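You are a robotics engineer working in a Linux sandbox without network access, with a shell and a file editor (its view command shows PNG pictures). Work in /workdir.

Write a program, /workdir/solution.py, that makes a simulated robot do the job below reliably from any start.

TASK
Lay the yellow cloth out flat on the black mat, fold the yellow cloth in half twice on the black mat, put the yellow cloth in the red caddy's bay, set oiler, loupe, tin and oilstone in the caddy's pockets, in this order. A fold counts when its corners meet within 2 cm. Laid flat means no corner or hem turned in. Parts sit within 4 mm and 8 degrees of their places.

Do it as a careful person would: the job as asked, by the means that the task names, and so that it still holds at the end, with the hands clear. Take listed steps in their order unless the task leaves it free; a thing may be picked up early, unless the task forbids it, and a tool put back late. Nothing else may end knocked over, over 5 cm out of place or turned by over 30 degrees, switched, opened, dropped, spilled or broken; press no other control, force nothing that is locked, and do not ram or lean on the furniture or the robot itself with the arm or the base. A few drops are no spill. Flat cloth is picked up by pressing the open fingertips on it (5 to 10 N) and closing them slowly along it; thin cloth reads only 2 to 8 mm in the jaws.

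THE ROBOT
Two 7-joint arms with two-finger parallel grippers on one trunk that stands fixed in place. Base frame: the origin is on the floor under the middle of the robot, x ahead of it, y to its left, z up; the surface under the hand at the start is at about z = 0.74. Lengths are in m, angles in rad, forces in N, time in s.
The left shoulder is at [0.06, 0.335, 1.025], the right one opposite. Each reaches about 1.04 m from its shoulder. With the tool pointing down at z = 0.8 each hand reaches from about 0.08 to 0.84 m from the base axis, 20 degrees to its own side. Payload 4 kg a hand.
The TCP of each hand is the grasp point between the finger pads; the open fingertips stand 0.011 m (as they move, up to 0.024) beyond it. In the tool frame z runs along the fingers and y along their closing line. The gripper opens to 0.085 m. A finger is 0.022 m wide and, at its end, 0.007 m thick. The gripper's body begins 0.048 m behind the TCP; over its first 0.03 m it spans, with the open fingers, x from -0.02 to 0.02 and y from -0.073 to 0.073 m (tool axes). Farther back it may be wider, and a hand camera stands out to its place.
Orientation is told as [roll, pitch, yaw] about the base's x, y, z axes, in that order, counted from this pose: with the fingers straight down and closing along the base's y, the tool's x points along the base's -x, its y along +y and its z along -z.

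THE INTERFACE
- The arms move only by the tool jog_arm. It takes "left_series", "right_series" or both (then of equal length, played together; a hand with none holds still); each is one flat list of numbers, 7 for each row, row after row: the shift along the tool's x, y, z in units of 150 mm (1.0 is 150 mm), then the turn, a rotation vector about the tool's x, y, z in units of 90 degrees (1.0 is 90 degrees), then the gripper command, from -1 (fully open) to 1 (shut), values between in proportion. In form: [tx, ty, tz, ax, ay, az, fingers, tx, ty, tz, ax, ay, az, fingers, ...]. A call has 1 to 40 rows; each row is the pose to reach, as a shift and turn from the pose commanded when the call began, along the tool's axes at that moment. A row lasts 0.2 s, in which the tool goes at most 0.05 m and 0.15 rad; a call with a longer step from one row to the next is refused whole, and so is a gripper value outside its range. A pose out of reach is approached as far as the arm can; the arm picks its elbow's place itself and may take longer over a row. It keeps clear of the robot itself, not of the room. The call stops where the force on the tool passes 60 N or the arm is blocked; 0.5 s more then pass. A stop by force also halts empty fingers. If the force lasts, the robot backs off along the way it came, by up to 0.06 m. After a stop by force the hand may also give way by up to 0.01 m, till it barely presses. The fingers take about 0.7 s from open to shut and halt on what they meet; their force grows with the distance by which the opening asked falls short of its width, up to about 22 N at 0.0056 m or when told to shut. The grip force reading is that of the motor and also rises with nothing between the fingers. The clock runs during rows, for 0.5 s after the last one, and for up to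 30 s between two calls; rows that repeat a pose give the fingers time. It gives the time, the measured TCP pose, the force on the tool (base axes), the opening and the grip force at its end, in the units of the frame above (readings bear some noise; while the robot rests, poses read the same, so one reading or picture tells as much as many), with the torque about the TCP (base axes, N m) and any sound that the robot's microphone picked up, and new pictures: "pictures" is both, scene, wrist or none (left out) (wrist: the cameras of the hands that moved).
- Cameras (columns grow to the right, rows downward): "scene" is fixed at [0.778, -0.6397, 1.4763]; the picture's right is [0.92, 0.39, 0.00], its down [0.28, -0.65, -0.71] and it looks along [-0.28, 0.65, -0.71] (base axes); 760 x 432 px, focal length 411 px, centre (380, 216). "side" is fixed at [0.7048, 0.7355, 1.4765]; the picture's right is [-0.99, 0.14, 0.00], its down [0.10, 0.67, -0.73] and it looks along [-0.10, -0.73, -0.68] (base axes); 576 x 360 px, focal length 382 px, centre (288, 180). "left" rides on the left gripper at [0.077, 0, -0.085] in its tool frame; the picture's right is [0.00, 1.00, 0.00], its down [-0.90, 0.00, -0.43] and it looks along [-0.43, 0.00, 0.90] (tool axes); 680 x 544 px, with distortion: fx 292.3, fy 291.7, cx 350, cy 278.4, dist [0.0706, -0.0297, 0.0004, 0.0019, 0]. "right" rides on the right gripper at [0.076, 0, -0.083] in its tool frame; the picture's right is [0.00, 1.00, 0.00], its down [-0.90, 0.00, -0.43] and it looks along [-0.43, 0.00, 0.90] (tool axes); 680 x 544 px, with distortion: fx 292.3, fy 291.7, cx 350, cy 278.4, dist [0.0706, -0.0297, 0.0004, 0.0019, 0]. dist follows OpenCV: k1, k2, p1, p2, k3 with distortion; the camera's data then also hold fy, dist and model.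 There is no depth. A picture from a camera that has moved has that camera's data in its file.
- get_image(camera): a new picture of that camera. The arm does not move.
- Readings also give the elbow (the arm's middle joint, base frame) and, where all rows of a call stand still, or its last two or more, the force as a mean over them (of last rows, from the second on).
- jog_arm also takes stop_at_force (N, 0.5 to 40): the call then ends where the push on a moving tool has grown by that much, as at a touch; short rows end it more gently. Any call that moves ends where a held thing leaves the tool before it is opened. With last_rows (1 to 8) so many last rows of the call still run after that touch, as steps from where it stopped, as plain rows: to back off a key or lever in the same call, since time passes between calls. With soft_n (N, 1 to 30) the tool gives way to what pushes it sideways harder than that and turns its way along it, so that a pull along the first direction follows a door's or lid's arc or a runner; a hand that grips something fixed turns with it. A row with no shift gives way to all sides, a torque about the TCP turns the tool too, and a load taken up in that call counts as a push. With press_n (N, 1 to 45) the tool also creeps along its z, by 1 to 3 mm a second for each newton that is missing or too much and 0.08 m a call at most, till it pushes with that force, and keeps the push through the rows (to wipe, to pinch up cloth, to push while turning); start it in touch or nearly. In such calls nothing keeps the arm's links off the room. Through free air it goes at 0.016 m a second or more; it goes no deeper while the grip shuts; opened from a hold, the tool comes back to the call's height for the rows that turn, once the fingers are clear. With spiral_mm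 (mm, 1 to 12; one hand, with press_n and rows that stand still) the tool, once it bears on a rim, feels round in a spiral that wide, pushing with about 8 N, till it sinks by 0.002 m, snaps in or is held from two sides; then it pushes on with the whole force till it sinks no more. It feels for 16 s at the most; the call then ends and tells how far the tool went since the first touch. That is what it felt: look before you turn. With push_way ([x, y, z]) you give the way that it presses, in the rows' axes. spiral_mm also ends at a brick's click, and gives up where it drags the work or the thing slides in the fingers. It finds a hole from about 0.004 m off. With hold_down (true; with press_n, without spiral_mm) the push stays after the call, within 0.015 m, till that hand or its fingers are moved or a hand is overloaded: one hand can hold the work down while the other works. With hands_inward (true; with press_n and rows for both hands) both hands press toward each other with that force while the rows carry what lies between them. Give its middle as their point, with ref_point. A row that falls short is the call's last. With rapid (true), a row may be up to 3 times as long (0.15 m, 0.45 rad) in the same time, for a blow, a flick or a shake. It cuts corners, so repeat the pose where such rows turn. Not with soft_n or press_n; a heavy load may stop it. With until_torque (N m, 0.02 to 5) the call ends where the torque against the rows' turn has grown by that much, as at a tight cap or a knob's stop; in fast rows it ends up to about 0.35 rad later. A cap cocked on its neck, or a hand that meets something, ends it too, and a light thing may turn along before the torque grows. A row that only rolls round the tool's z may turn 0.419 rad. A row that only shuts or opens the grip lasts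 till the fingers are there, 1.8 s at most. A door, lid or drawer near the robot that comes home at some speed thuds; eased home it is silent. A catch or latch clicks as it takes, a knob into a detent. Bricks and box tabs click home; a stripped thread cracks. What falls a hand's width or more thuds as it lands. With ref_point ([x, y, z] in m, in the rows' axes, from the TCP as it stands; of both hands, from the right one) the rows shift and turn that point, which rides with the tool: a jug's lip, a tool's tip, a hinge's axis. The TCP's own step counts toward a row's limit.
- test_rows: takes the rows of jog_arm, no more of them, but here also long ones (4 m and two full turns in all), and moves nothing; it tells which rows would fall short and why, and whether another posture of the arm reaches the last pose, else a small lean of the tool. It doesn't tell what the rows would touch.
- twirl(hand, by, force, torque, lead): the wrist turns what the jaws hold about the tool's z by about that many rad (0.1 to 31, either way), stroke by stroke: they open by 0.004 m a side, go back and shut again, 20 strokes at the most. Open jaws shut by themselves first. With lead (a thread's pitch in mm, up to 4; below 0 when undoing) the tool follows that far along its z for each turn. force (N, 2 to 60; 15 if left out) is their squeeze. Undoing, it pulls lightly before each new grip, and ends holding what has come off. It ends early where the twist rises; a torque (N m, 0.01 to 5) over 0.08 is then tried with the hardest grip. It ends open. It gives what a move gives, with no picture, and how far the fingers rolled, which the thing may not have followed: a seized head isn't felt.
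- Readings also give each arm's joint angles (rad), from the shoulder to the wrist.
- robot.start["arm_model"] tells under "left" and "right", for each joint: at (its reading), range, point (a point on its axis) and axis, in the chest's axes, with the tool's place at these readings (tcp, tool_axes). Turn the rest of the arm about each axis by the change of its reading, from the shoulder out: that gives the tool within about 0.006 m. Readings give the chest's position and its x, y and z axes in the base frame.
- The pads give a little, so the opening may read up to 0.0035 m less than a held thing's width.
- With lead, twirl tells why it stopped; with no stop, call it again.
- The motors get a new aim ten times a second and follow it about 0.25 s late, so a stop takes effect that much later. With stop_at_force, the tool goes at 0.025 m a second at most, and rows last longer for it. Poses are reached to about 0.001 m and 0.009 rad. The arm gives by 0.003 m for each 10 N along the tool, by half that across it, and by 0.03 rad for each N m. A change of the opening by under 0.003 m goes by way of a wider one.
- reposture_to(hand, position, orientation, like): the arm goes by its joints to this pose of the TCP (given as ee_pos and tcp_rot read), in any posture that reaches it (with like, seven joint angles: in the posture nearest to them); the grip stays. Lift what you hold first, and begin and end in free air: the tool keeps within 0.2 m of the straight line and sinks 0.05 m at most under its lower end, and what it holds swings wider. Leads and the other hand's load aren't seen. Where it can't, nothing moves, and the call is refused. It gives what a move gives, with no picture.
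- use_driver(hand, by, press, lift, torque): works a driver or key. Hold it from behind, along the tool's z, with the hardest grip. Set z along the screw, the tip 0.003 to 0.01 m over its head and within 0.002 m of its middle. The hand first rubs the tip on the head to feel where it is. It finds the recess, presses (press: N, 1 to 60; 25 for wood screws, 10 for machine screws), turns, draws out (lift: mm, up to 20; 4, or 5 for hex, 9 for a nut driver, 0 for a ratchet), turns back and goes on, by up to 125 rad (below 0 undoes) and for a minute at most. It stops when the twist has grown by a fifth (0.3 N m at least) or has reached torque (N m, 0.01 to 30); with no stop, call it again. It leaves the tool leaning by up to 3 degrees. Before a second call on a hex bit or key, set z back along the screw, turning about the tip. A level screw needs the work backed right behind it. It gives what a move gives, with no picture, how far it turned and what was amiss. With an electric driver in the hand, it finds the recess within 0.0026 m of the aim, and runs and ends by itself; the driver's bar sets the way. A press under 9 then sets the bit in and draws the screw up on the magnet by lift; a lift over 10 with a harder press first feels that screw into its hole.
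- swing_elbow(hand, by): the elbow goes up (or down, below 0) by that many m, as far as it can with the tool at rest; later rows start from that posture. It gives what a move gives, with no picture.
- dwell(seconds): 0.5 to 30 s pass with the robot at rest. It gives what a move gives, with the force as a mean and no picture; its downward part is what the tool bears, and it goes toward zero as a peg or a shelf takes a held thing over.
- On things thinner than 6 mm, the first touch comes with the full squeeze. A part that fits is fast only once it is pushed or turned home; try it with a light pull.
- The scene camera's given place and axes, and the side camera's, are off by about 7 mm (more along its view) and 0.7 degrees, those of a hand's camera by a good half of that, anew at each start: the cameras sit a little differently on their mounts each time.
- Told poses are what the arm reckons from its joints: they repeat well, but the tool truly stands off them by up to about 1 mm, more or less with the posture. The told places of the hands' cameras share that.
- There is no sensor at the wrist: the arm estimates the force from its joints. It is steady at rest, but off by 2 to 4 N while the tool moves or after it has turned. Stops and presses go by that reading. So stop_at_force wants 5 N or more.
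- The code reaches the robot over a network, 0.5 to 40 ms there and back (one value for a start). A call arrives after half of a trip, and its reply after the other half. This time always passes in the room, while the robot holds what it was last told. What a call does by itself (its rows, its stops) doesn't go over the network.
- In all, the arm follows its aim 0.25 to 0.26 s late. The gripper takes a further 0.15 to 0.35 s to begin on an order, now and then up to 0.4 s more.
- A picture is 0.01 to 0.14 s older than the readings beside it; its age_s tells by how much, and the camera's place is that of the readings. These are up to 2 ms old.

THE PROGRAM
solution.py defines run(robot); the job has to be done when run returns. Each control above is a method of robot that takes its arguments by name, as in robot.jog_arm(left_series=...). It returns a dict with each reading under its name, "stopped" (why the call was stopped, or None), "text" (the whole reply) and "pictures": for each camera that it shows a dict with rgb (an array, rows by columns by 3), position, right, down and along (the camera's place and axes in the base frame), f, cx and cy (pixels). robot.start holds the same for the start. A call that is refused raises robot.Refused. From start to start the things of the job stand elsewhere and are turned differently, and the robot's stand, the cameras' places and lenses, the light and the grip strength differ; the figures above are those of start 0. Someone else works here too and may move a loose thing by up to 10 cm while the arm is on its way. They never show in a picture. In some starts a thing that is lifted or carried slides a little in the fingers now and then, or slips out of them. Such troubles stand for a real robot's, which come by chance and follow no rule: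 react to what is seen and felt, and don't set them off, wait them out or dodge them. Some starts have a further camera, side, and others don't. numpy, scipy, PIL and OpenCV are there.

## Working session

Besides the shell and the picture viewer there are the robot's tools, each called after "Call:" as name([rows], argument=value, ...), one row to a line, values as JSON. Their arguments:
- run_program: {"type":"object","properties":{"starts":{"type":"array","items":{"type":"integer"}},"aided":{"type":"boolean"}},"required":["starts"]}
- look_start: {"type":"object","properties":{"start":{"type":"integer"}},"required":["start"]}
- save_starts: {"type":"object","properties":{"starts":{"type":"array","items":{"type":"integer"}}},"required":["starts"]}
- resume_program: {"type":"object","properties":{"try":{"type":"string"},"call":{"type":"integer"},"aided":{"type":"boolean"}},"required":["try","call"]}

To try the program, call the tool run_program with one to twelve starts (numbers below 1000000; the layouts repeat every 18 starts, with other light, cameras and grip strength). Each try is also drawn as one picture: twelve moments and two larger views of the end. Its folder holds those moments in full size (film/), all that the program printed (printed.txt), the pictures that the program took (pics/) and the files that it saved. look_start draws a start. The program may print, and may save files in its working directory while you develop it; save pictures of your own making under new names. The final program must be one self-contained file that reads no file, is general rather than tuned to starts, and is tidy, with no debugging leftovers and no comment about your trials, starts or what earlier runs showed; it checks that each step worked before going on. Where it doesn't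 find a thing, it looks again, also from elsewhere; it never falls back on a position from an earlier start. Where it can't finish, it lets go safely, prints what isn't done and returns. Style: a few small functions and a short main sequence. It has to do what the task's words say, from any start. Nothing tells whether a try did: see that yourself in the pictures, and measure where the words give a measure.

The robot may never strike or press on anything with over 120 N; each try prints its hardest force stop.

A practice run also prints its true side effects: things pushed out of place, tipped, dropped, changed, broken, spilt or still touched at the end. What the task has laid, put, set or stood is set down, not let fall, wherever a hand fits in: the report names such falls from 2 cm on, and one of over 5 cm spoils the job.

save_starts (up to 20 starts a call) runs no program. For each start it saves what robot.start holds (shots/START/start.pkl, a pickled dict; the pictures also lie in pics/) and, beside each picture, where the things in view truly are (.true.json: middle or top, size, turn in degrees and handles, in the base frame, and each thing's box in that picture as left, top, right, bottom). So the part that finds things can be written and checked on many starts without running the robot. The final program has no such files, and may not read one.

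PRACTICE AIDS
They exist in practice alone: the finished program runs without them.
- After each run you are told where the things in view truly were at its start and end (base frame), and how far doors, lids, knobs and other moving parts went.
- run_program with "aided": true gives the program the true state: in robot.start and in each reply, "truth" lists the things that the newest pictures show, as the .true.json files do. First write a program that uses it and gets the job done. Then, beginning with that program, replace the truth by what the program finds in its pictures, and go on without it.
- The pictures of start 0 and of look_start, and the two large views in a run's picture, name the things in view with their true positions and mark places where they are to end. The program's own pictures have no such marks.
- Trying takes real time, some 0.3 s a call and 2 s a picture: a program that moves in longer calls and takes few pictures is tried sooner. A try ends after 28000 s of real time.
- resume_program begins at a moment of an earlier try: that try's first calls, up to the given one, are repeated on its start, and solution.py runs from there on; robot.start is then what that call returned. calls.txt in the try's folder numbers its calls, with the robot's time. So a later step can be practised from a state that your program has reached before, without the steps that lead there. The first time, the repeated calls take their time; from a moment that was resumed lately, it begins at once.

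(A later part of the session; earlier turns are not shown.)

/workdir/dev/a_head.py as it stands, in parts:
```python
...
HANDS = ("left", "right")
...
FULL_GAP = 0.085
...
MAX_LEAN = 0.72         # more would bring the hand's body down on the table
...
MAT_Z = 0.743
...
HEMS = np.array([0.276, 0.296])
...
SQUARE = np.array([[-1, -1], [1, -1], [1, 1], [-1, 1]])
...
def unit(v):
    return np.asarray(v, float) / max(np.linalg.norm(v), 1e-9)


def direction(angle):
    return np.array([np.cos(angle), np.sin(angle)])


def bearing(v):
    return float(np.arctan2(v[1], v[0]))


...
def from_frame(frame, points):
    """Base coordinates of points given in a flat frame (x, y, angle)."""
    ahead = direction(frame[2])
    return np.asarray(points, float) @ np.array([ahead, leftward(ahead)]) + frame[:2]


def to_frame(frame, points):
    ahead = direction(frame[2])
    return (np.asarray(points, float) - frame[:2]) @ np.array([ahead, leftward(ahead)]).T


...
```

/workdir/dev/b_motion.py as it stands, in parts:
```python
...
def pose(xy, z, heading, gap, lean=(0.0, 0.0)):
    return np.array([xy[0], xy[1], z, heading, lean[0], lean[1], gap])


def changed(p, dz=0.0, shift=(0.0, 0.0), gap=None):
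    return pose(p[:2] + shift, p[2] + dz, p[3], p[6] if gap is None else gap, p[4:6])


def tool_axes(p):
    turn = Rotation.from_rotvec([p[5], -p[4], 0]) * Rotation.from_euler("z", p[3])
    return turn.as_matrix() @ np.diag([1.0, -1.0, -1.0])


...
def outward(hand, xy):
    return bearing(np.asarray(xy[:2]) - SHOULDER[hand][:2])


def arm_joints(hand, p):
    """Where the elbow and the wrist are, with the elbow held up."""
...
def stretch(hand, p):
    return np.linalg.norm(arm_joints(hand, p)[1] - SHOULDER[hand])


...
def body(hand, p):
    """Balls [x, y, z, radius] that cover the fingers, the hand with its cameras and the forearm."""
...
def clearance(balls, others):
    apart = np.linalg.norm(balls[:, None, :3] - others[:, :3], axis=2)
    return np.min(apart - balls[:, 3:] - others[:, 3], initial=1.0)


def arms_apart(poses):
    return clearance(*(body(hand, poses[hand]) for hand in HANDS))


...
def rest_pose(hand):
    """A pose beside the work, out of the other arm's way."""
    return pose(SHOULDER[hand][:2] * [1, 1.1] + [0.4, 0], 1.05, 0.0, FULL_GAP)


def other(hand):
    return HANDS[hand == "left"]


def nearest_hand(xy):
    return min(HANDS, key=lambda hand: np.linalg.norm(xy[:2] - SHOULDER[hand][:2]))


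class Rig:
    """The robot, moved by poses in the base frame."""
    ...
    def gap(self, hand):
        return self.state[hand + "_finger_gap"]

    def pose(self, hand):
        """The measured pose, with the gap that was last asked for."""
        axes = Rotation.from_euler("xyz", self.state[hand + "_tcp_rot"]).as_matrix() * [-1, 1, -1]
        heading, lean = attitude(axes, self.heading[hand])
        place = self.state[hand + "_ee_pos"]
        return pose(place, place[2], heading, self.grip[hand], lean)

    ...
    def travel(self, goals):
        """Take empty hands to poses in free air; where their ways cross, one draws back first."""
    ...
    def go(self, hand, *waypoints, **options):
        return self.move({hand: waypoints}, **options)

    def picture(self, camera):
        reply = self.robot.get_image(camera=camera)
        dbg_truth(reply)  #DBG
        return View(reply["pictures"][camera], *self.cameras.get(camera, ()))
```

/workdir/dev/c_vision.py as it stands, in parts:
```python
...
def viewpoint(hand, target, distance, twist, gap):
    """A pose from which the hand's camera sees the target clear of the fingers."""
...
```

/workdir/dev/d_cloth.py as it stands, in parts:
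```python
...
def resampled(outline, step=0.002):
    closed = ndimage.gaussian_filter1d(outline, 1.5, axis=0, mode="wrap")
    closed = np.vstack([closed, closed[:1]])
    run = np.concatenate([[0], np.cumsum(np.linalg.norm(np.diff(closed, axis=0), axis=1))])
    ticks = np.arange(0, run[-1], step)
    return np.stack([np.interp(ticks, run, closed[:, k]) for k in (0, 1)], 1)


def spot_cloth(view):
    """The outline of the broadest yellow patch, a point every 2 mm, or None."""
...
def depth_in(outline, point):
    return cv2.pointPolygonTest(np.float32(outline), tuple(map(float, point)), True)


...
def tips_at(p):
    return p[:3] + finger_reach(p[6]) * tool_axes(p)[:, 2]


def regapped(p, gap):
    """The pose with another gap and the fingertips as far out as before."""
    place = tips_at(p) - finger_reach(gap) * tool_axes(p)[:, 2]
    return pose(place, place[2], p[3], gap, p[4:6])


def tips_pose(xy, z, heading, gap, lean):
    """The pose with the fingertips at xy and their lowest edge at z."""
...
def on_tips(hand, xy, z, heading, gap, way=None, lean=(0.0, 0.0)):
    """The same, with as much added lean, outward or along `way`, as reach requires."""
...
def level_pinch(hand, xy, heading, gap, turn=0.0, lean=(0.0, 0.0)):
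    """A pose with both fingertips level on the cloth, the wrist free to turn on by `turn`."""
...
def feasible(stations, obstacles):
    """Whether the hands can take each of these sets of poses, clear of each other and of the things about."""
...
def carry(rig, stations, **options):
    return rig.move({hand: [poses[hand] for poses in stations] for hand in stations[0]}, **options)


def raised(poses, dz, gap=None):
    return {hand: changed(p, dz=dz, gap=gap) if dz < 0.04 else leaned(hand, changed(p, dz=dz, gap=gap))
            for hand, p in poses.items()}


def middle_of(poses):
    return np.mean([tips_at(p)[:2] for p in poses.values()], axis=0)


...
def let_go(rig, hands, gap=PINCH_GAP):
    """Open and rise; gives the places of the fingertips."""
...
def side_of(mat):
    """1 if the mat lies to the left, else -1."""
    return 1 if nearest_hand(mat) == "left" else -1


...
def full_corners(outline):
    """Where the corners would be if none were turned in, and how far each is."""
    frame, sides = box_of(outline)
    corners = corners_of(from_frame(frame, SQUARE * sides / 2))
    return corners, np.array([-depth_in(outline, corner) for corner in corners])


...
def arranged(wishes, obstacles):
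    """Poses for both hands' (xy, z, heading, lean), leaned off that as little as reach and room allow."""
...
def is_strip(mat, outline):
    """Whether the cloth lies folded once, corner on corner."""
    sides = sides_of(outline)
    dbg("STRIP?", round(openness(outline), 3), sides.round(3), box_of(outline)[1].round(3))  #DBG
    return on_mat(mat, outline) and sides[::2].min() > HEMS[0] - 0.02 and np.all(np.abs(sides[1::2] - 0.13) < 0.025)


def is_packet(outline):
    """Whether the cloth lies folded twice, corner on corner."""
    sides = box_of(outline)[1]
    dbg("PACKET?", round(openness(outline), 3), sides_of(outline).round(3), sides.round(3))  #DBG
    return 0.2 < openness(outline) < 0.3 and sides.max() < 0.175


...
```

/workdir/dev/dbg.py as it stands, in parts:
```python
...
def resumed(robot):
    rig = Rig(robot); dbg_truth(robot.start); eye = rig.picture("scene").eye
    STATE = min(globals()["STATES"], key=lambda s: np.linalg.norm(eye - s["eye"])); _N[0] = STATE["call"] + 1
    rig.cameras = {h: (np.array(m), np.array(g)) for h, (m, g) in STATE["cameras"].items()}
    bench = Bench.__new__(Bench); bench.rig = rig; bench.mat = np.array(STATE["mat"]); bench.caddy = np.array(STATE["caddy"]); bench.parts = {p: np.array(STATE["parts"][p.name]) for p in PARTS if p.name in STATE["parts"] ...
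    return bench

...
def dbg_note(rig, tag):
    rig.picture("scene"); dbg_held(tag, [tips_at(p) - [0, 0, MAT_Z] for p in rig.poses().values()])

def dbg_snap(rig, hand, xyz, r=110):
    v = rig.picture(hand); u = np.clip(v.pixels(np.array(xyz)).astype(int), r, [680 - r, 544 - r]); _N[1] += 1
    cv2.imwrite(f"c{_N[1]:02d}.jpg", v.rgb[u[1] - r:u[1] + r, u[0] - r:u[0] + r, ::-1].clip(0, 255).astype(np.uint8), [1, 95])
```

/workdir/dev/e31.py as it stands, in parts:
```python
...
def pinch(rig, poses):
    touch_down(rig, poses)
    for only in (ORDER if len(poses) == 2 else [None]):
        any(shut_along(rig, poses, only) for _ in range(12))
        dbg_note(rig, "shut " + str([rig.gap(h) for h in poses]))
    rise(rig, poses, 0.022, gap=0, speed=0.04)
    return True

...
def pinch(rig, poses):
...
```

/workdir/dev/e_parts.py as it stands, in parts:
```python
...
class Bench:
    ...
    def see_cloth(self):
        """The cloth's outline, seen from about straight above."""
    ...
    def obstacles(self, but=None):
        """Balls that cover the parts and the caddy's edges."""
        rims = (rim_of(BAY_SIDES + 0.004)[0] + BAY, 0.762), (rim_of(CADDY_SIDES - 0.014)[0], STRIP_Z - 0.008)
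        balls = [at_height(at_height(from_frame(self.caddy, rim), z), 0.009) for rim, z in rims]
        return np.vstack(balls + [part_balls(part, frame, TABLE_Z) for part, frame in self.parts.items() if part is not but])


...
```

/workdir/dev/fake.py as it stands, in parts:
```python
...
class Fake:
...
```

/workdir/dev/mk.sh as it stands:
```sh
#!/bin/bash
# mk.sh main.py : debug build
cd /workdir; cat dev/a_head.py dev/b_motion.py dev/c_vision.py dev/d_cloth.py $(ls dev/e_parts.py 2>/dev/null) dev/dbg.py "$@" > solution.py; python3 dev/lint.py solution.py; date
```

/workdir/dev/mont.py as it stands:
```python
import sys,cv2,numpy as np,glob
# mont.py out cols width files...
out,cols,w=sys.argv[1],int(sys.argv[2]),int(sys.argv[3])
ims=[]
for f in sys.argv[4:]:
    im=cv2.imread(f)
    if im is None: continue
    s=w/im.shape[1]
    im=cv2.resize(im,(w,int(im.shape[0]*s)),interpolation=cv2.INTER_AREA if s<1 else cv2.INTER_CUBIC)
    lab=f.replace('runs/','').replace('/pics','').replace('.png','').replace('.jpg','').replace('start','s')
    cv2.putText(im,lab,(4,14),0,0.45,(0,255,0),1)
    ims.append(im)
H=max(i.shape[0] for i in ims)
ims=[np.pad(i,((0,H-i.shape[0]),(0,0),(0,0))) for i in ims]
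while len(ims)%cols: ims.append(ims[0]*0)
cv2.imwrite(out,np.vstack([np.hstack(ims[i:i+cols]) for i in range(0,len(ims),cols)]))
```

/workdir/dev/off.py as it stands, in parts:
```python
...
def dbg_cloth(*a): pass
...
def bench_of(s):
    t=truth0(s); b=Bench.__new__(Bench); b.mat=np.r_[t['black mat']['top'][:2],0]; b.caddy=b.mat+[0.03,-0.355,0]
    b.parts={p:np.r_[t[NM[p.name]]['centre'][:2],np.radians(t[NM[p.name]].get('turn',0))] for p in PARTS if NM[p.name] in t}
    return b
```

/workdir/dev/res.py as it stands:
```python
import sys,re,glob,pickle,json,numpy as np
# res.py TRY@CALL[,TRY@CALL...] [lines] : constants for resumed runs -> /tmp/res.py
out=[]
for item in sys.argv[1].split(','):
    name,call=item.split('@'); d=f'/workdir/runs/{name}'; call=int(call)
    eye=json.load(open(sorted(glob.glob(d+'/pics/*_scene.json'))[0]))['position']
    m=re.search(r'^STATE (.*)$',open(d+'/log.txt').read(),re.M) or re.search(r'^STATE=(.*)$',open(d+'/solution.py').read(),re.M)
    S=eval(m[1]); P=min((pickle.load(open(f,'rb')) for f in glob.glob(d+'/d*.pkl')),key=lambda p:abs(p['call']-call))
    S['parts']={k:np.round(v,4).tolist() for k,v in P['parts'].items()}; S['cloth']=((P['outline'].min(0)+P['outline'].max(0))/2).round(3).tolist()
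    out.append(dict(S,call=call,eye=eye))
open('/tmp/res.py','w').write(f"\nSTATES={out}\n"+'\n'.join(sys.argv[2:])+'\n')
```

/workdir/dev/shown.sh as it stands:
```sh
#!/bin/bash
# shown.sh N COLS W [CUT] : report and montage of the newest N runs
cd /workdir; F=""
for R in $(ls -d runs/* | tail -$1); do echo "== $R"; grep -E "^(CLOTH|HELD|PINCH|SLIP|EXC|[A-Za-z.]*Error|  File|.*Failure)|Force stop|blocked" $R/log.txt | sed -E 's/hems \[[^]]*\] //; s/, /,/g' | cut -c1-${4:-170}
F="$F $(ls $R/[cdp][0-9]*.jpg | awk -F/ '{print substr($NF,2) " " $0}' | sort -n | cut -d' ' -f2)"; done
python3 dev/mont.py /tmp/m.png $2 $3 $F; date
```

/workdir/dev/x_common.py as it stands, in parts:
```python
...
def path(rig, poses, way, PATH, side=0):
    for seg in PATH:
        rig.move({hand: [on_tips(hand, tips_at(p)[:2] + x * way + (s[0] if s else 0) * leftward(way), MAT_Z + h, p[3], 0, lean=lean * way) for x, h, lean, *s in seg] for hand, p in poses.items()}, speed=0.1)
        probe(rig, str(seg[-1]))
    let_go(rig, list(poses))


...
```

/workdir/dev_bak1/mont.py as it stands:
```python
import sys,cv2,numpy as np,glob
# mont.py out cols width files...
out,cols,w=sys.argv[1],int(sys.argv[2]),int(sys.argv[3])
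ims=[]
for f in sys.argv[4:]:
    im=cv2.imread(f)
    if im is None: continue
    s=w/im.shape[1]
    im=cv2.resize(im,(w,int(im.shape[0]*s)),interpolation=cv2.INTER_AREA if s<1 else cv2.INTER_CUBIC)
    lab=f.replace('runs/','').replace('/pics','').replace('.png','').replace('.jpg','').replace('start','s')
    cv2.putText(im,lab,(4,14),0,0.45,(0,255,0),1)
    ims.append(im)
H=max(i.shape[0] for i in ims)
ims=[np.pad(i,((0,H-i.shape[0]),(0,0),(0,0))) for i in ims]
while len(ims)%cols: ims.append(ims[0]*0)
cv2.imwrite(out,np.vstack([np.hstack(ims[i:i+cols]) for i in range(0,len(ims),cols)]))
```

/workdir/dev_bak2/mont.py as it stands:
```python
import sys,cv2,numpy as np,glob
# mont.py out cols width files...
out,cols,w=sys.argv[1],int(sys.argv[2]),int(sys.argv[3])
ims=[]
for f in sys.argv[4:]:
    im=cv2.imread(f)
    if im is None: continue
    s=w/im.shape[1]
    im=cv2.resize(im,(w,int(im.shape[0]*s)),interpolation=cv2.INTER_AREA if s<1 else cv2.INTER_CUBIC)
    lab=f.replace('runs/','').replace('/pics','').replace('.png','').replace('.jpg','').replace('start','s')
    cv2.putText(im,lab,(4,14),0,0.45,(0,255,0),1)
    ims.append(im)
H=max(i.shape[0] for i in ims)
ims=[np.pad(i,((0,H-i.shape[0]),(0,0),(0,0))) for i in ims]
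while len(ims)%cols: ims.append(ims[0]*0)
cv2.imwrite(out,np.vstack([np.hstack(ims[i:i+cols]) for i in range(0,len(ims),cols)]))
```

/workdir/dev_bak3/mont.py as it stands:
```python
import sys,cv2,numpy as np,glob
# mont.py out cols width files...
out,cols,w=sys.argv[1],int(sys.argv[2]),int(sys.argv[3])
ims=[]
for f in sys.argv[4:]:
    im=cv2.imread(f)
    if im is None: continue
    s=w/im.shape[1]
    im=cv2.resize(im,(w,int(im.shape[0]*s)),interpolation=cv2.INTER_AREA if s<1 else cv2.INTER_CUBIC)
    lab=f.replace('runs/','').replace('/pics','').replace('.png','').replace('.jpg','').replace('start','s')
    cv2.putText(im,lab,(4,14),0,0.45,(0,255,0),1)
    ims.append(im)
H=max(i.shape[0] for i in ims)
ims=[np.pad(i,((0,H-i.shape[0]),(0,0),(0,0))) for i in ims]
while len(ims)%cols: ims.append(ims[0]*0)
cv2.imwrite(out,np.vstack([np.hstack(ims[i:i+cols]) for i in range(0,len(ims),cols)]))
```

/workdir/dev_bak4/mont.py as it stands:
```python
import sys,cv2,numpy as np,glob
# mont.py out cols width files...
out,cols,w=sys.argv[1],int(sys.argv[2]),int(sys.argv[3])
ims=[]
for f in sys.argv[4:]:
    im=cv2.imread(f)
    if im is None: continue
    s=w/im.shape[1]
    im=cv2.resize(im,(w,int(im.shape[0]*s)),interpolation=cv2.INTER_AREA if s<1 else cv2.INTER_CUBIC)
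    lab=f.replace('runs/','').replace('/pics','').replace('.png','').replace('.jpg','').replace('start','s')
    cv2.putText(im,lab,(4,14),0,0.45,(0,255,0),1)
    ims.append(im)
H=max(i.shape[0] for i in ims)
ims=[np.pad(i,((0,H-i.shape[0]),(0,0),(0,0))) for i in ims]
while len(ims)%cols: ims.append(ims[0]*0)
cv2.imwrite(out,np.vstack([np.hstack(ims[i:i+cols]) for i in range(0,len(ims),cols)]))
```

```bash
cd /workdir; cp -r dev dev_bak5; cat > dev/e36.py <<'E'

def note(rig, tag, hand=None, xy=None):
    dbg_note(rig, tag + str([round(rig.gap(h) * 1000, 1) for h in HANDS]))
    if hand: dbg_snap(rig, hand, tips_at(rig.pose(hand)), 150)
    if xy is not None: dbg_snap(rig, "scene", [*xy[:2], MAT_Z + 0.03], 70)

def halve(bench, outline):
    rig, mat, side, corners = bench.rig, bench.mat, side_of(bench.mat), full_corners(outline)[0]
    hands = other(nearest_hand(mat)), nearest_hand(mat)
    middles = corners[[0, 3]].mean(0), corners[1:3].mean(0)
    inwards = np.outer([1, -1], unit(middles[1] - middles[0]))
    poses = {hand: level_pinch(hand, middle + (0.012 - depth_in(outline, middle)) * inward, bearing(inward), 0.04, turn)
             for hand, middle, inward, turn in zip(hands, middles, inwards, (-side * np.pi, 0))}
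    dbg("HELD feasible", feasible([poses], bench.obstacles()))
    if not pinch(rig, poses):
        return False
    poses = rig.poses()
    middle, way = middle_of(poses), direction(mat[2] - side * np.pi / 2)
    start = from_frame(mat, [to_frame(mat, middle)[0], side * np.clip(0.33 - side * mat[1], 0.06, 0.19)])
    def station(xy, height, lean):
        return arranged({hand: (xy + tips_at(p)[:2] - middle, MAT_Z + height, p[3], -lean * way) for hand, p in poses.items()}, bench.obstacles())
    up = [station(middle, 0.08, 0), station(middle, 0.15, 0), station(start, 0.15, 0.3)]
    down = [station(start + run * way, height, 0.4) for run, height in ((0, 0.135), (0.11, 0.096), (0.2, 0.008))]
    carry(rig, up, speed=0.1, hold=2); carry(rig, down, speed=0.1)
    note(rig, "laid")
    carry(rig, [{hands[1]: changed(down[-1][hands[1]], 0, run * way, 0.015)} for run in (0.001, 0.002, 0.003, 0.004, 0.045)], speed=0.04)
    let_go(rig, hands[1:], 0.015)
    bench.cloth = middle_of(down[-1]) - 0.08 * way
    return True

def fold_over(bench):
    rig, side, free = bench.rig, side_of(bench.mat), nearest_hand(bench.mat)
    holder = other(free)
    rig.travel({free: viewpoint(free, bench.cloth, 0.4, side * 1.5, FULL_GAP)})
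    outline = spot_cloth(rig.picture(free)); is_strip(bench.mat, outline); dbg_cloth("strip", bench)
    near, far = full_corners(outline)[0][[3, 2] if side > 0 else [0, 1]]
    length, angle = np.linalg.norm(far - near), bearing(far - near)
    axes = np.array([direction(angle), direction(angle - side * np.pi / 2)])
    u, v = axes @ (tips_at(rig.pose(holder))[:2] - near)
    dbg("HELD frame", near.round(3), far.round(3), round(u, 3), round(v, 3))
    def wish(place, heading, lean):
        return near + place[:2] @ axes, MAT_Z + place[2], angle + side * np.radians(heading), lean @ axes
    def station(*rows):
        return arranged({hand: wish(*row) for hand, row in zip((holder, free), rows)}, bench.obstacles())
    mid, rad = (u + v) / 2, (v - u) / 2
    def swung(a):
        return (mid - rad * np.cos(a), mid + rad * np.cos(a), 1.414 * rad * np.sin(a) + EXTRA), 180 - 28 * a, (-0.2 * a, -0.6)
    grip = wish((BITE[0], BITE[0], BITE[1]), 135, (0.49, 0.49))
    grip = tips_pose(*grip[:3], 0.06, grip[3])
    back = -0.07 * tool_axes(grip)[:, 2]
    rig.go(holder, *[on_tips(holder, *wish(*swung(a))[:3], 0.0, lean=wish(*swung(a))[3]) for a in np.linspace(0, SWING, 4)[1:]], speed=0.08)
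    rig.go(free, changed(grip, 0.12, back[:2]), changed(grip, back[2], back[:2]))
    note(rig, "curtain", free, near)
    rig.go(free, grip, speed=0.06); note(rig, "round", free)
    rig.go(free, *[regapped(grip, gap) for gap in np.linspace(0.06, 0, 8)], hold=2); note(rig, "shut", free)
    w, end = v - SLACK, length - SHORT
    arc = [station(((0.085, 0.1, 0.09), 120, (-0.1, -0.9)), ((0.06, 0.026, 0.065), 110, (0.4, 0.25))),
           station(((length / 2, w, APEX), 90, (0, -1.1)), ((length / 2, SIDE, APEX), 90, (0, 0.1))),
           station(((end - 0.03, w, 0.055), 35, (0, -0.9)), ((end - 0.035, SIDE, 0.055), 90, (-0.3, 0.1))),
           station(((end + 0.008, w, 0.012), 0, (0, -0.65)), ((end, SIDE, LOW), 90, (-0.4, 0.1)))]
    carry(rig, arc[:2], speed=0.08); note(rig, "apex", free, (near + far) / 2)
    carry(rig, arc[2:], speed=0.08); note(rig, "down", free, far)
    dbg("HELD leans", [np.round(p[4:6], 2).tolist() for p in arc[-1].values()])
    let_go(rig, HANDS, 0.03)
    bench.cloth = far + [-0.07, 0.07] @ axes

@guarded
def run(robot):
    bench = resumed(robot); rig = bench.rig
    if halve(bench, bench.see_cloth()):
        fold_over(bench)
    is_packet(bench.see_cloth()); dbg_cloth("end", bench)
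E
cat > dev/t36.sh <<'E'
#!/bin/bash
cd /workdir; python3 dev/res.py 064_start7@90,064_start1@90,064_start8@100,064_start12@113,064_start3@141 "EXTRA=0.0; BITE=(0.02,0.004); SWING=1.6; SLACK=0.004; SHORT=0.022; APEX=0.11; SIDE=0.027; LOW=0.01" "$@"; dev/mk.sh /tmp/res.py dev/e36.py
E
chmod +x dev/t36.sh; dev/t36.sh
cat > /tmp/dry.py <<'E'
import sys; sys.path.insert(0,'/workdir/dev')
exec(open('/workdir/dev/off.py').read()); exec(open('/workdir/dev/fake.py').read())
exec(open('/tmp/res.py').read()); guarded=lambda f:f
exec(open('/workdir/dev/e36.py').read())
def dbg(*a): 
    if a[0].startswith("HELD"): print(*a)
def dbg_call(rig,rows,first,options):
    for k in range(first,min(first+40,len(next(iter(rows.values()))))):
        ps={**rig.poses(),**{h:r[k] for h,r in rows.items()}}
        W[0]=min(W[0],arms_apart(ps)); W[1]=max(W[1],max(stretch(h,p) for h,p in ps.items())); W[2]=min(W[2],min(clearance(body(h,p),b.obstacles()) for h,p in ps.items()))
        W[3]=max(W[3],max(abs(p[3]-outward(h,arm_joints(h,p)[1])) for h,p in ps.items()))
note=dbg_truth=lambda *a:None
for s in (0,6,10,12,1):
    b=bench_of(s); b.rig=Rig(Fake(s)); W=[1,0,1,0]; b.rig.travel({h:rest_pose(h) for h in HANDS}); W=[1,0,1,0]; sd=side_of(b.mat)
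    box=lambda c,sides: resampled(np.vstack([np.linspace(p,q,200)[:-1] for p,q in zip(c+SQUARE*sides/2,np.roll(c+SQUARE*sides/2,-1,0))]))
    halve(b,box(b.mat[:2]+[-0.034,-0.025*sd],HEMS[::-1]))
    b.rig.picture=lambda h:None; spot_cloth=lambda v: box(b.cloth+[0,-0.03*sd],np.array([0.296,0.138]))
    fold_over(b); print(s,np.round(W,3))
E
python3 /tmp/dry.py
```

```text
unused: ['put_cloth_away', 'set_part', 'STATES']
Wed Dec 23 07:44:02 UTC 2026
HELD feasible FalseTraceback (most recent call last):
  File "/tmp/dry.py", line 16, in <module>
    halve(b,box(b.mat[:2]+[-0.034,-0.025*sd],HEMS[::-1]))
    ~~~~~^^^^^^^^^^^^^^^^^^^^^^^^^^^^^^^^^^^^^^^^^^^^^^^^
  File "<string>", line 15, in halve
  File "<string>", line 725, in pinch
  File "<string>", line 700, in touch_down
  File "<string>", line 267, in travel
  File "<string>", line 248, in move
Failure: the arms would have met
```

```bash
cd /workdir; python3 - <<'E'
s=open('dev/e36.py').read()
old=s[s.index("    poses = {hand: level_pinch(hand, middle + (0.012"):s.index("    dbg(\"HELD feasible\"")]
new='''    spots = [middle + (0.012 - depth_in(outline, middle)) * inward for middle, inward in zip(middles, inwards)]
    for splay in np.arange(0, MAX_LEAN, 0.02):
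        poses = {hands[0]: level_pinch(hands[0], spots[0], bearing(inwards[0]), 0.04, -side * np.pi, splay * inwards[0]),
                 hands[1]: level_pinch(hands[1], spots[1], bearing(inwards[0]), 0.04)}
        if feasible([poses, raised(poses, 0.12)], bench.obstacles()):
            break
'''
s=s.replace(old,new).replace('feasible([poses], bench.obstacles()))','feasible([poses], bench.obstacles()), [np.round(p[3:6], 2).tolist() for p in poses.values()])')
open('dev/e36.py','w').write(s)
E
python3 /tmp/dry.py
```

```text
HELD feasible True [[3.14, 0.62, 0.0], [-0.0, 0.24, -0.0]]Traceback (most recent call last):
  File "/tmp/dry.py", line 16, in <module>
    halve(b,box(b.mat[:2]+[-0.034,-0.025*sd],HEMS[::-1]))
    ~~~~~^^^^^^^^^^^^^^^^^^^^^^^^^^^^^^^^^^^^^^^^^^^^^^^^
  File "<string>", line 30, in halve
  File "<string>", line 666, in carry
  File "<string>", line 248, in move
Failure: the arms would have met
```

```bash
cd /workdir; python3 - <<'E'
s=open('dev/e36.py').read()
s=s.replace("p[3], -lean * way) for","p[3], (1 - 1.5 * lean) * p[4:6] - lean * way) for")
open('dev/e36.py','w').write(s)
E
sed -i 's/^    halve(b,/    W[:]=[1,0,1,0]; halve(b,/; s/^    fold_over(b); print(s,np.round(W,3))/    print(s,np.round(W,3)); W[:]=[1,0,1,0]\n    try: fold_over(b)\n    except Failure: import traceback; print(traceback.format_exc()[-400:])\n    print(s,np.round(W,3))/' /tmp/dry.py; python3 /tmp/dry.py
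```

```text
HELD feasible True [[3.14, 0.62, 0.0], [-0.0, 0.24, -0.0]]Traceback (most recent call last):
  File "/tmp/dry.py", line 16, in <module>
    W[:]=[1,0,1,0]; halve(b,box(b.mat[:2]+[-0.034,-0.025*sd],HEMS[::-1]))
                    ~~~~~^^^^^^^^^^^^^^^^^^^^^^^^^^^^^^^^^^^^^^^^^^^^^^^^
  File "<string>", line 30, in halve
  File "<string>", line 666, in carry
  File "<string>", line 248, in move
Failure: the arms would have met
```

```bash
cd /workdir; cat > /tmp/t.py <<'E'
exec(open('/workdir/dev/off.py').read())
# least splay of the near (right) hand and far (left) hand side by side along x, for several y and sideways leans
for mx in (0.67,0.72):
  for y in (-0.05,0.05,0.15,0.25,0.35):
    row=[]
    for ly in (0,0.3,0.6):
        for sp in np.arange(0,1.2,0.02):
            ps={'right':on_tips('right',(mx-0.17,y),MAT_Z,np.pi,0.04,np.array([1,0]),np.array([sp,ly])),'left':on_tips('left',(mx+0.1,y),MAT_Z,0,0.04,np.array([1,0]))}
            if arms_apart(ps)>0.008: break
        row.append((ps['right'][4].round(2),ps['left'][4].round(2)))
    print(mx,y,[tuple(map(float,r)) for r in row])
E
python3 /tmp/t.py
```

```text
0.67 -0.05 [(0.16, 0.34), (0.0, 0.34), (0.0, 0.34)]
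0.67 0.05 [(0.16, 0.18), (0.0, 0.18), (0.0, 0.18)]
0.67 0.15 [(0.26, 0.08), (0.0, 0.08), (0.0, 0.08)]
0.67 0.25 [(0.34, 0.02), (0.0, 0.02), (0.0, 0.02)]
0.67 0.35 [(0.8, 0.0), (0.1, 0.0), (0.0, 0.0)]
0.72 -0.05 [(0.32, 0.5), (0.0, 0.5), (0.0, 0.5)]
0.72 0.05 [(0.32, 0.32), (0.0, 0.32), (0.0, 0.32)]
0.72 0.15 [(0.4, 0.22), (0.0, 0.22), (0.0, 0.22)]
0.72 0.25 [(0.48, 0.16), (0.0, 0.16), (0.0, 0.16)]
0.72 0.35 [(1.48, 0.14), (0.26, 0.14), (0.0, 0.14)]
```

```bash
cd /workdir; python3 - <<'E'
s=open('dev/e36.py').read()
s=s.replace("[station(middle, 0.08, 0), station(middle, 0.15, 0), station(start, 0.15, 0.3)]","[station(middle, 0.08, 0.1), station(middle, 0.15, 0.3), station(start, 0.15, 0.45)]")
s=s.replace("(1 - 1.5 * lean) * p[4:6] - lean * way)","(1 - 1.5 * lean) * p[4:6] - (lean if hand == hands[0] else -0.5 * lean) * way)").replace("0.33 - side","0.3 - side")
open('dev/e36.py','w').write(s)
E
python3 /tmp/dry.py
```

```text
HELD feasible True [[3.14, 0.62, 0.0], [-0.0, 0.24, -0.0]]
0 [0.011 0.728 0.068 2.51 ]
HELD frame [0.546 0.219] [0.842 0.219] 0.012 0.119
HELD leans [[0.3, 0.72], [0.16, -0.19]]
0 [0.016 0.717 0.031 2.51 ]
HELD feasible True [[3.14, 0.66, 0.0], [0.0, 0.2, 0.0]]
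6 [0.011 0.728 0.024 2.496]
HELD frame [0.546 0.224] [0.842 0.224] 0.012 0.119
HELD leans [[0.3, 0.72], [0.16, -0.18]]
6 [1.600e-02 7.170e-01 2.000e-03 2.496e+00]
HELD feasible True [[3.14, 0.38, 0.0], [0.0, 0.4, 0.0]]
10 [0.011 0.731 0.099 2.65 ]
HELD frame [0.546 0.154] [0.842 0.154] 0.012 0.119
HELD leans [[0.24, 0.69], [0.19, -0.21]]
10 [0.017 0.717 0.087 2.65 ]
HELD feasible True [[-3.14, 0.6, 0.0], [-0.0, 0.0, 0.0]]
12 [0.008 0.722 0.191 2.293]
HELD frame [ 0.492 -0.334] [ 0.788 -0.334] 0.016 0.119
HELD leans [[0.26, -0.77], [-0.02, 0.14]]
12 [0.016 0.718 0.126 2.293]
HELD feasible True [[3.14, 0.3, 0.0], [0.0, 0.18, 0.0]]
1 [0.008 0.73  0.088 2.525]
HELD frame [0.495 0.204] [0.791 0.204] 0.013 0.119
HELD leans [[0.11, 0.7], [0.01, -0.2]]
1 [0.017 0.718 0.087 2.525]
```

```bash
cd /workdir; dev/t36.sh
```

```text
unused: ['put_cloth_away', 'set_part', 'STATES']
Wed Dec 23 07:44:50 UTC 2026
```

Call:
resume_program(try="064_start7", call=90, aided=true)

```text
start 7: the program ran to its end; ended at 274 s after 39 calls; force stops 0; side effects: none; picture: runs/098_start7/film.png
truly, at the start (base frame, m): yellow cloth middle [0.344, -0.173, 0.757], its own corners [[0.271, -0.233, 0.741], [0.3, -0.135, 0.741], [0.358, -0.042, 0.741], [0.314, -0.217, 0.742]], 26% lying open; black mat top [0.67, 0.145, 0.743], turned -90.0 degrees; red caddy's bay top [0.732, -0.21, 0.744], turned -90.0 degrees; black loupe middle [0.477, -0.125, 0.76], turned -107.0 degrees; small oiler middle [0.412, -0.244, 0.799], turned 134.0 degrees; marking blue tin middle [0.389, 0.031, 0.756], turned 131.0 degrees; orange oilstone middle [0.525, -0.311, 0.752], turned 108.0 degrees; blue lead middle [0.562, -0.475, 0.746]; red caddy middle [0.7, -0.21, 0.755],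 turned -90.0 degrees; blue plug middle [0.682, -0.433, 0.751], turned -90.0 degrees; blue plug middle [0.682, -0.517, 0.751], turned -90.0 degrees; yellow plug middle [0.682, -0.583, 0.751], turned -90.0 degrees; yellow lead middle [0.562, -0.625, 0.746]; yellow plug middle [0.682, -0.667, 0.751], turned -90.0 degrees
truly, at the end (base frame, m): yellow cloth middle [0.705, 0.153, 0.749], its own corners [[0.77, 0.221, 0.755], [0.767, 0.22, 0.744], [0.768, 0.225, 0.747], [0.771, 0.22, 0.75]], 27% lying open; black mat top [0.67, 0.145, 0.743], turned -90.0 degrees; red caddy's bay top [0.732, -0.21, 0.744], turned -90.0 degrees; black loupe middle [0.477, -0.125, 0.76], turned -107.0 degrees; small oiler middle [0.412, -0.244, 0.799], turned 134.0 degrees; marking blue tin middle [0.389, 0.031, 0.756], turned 131.0 degrees; orange oilstone middle [0.525, -0.311, 0.752], turned 108.0 degrees; red caddy middle [0.7, -0.21, 0.755], turned -90.0 degrees; blue lead middle [0.562, -0.475, 0.746]; blue plug middle [0.682, -0.433, 0.751], turned -90.0 degrees
```

```bash
cd /workdir; dev/shown.sh 1 4 380 220
```

```text
== runs/098_start7
HELD feasible True [[3.15,0.42,0.0],[0.01,0.06,0.0]]
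HELD laid[2.3,2.3] [[761,99,12],[513,99,14]] [[490,223,3],[768,219,1],[767,232,3],[492,232,7]]
CLOTH strip [[0.49,0.224,0.747],[0.768,0.219,0.744],[0.769,0.225,0.748],[0.495,0.232,0.751]] 0.49 0.77 spread 0.279 #106
HELD frame [0.49  0.236] [0.776 0.227] 0.027 0.135
HELD curtain[60.5,2.3] [[478,249,66],[570,153,85]] [[494,228,13],[768,219,1],[769,225,5],[497,232,11]]
HELD round[60.5,2.3] [[509,214,11],[570,153,85]] [[494,228,13],[768,219,1],[769,225,5],[497,232,11]]
HELD shut[2.3,2.3] [[510,216,12],[570,153,85]] [[496,230,9],[767,220,1],[765,228,5],[497,231,8]]
HELD apex[2.3,2.3] [[632,204,111],[628,100,120]] [[632,222,120],[767,220,1],[765,228,5],[633,222,118]]
HELD down[2.3,2.3] [[754,201,11],[758,97,18]] [[755,220,19],[767,220,1],[767,228,5],[755,219,18]]
HELD leans [[0.07,0.66],[-0.04,-0.14]]
CLOTH end [[0.77,0.221,0.755],[0.767,0.22,0.744],[0.768,0.225,0.747],[0.771,0.22,0.75]] 0.27 0.766 spread 0.006 #129
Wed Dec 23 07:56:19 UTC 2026
```

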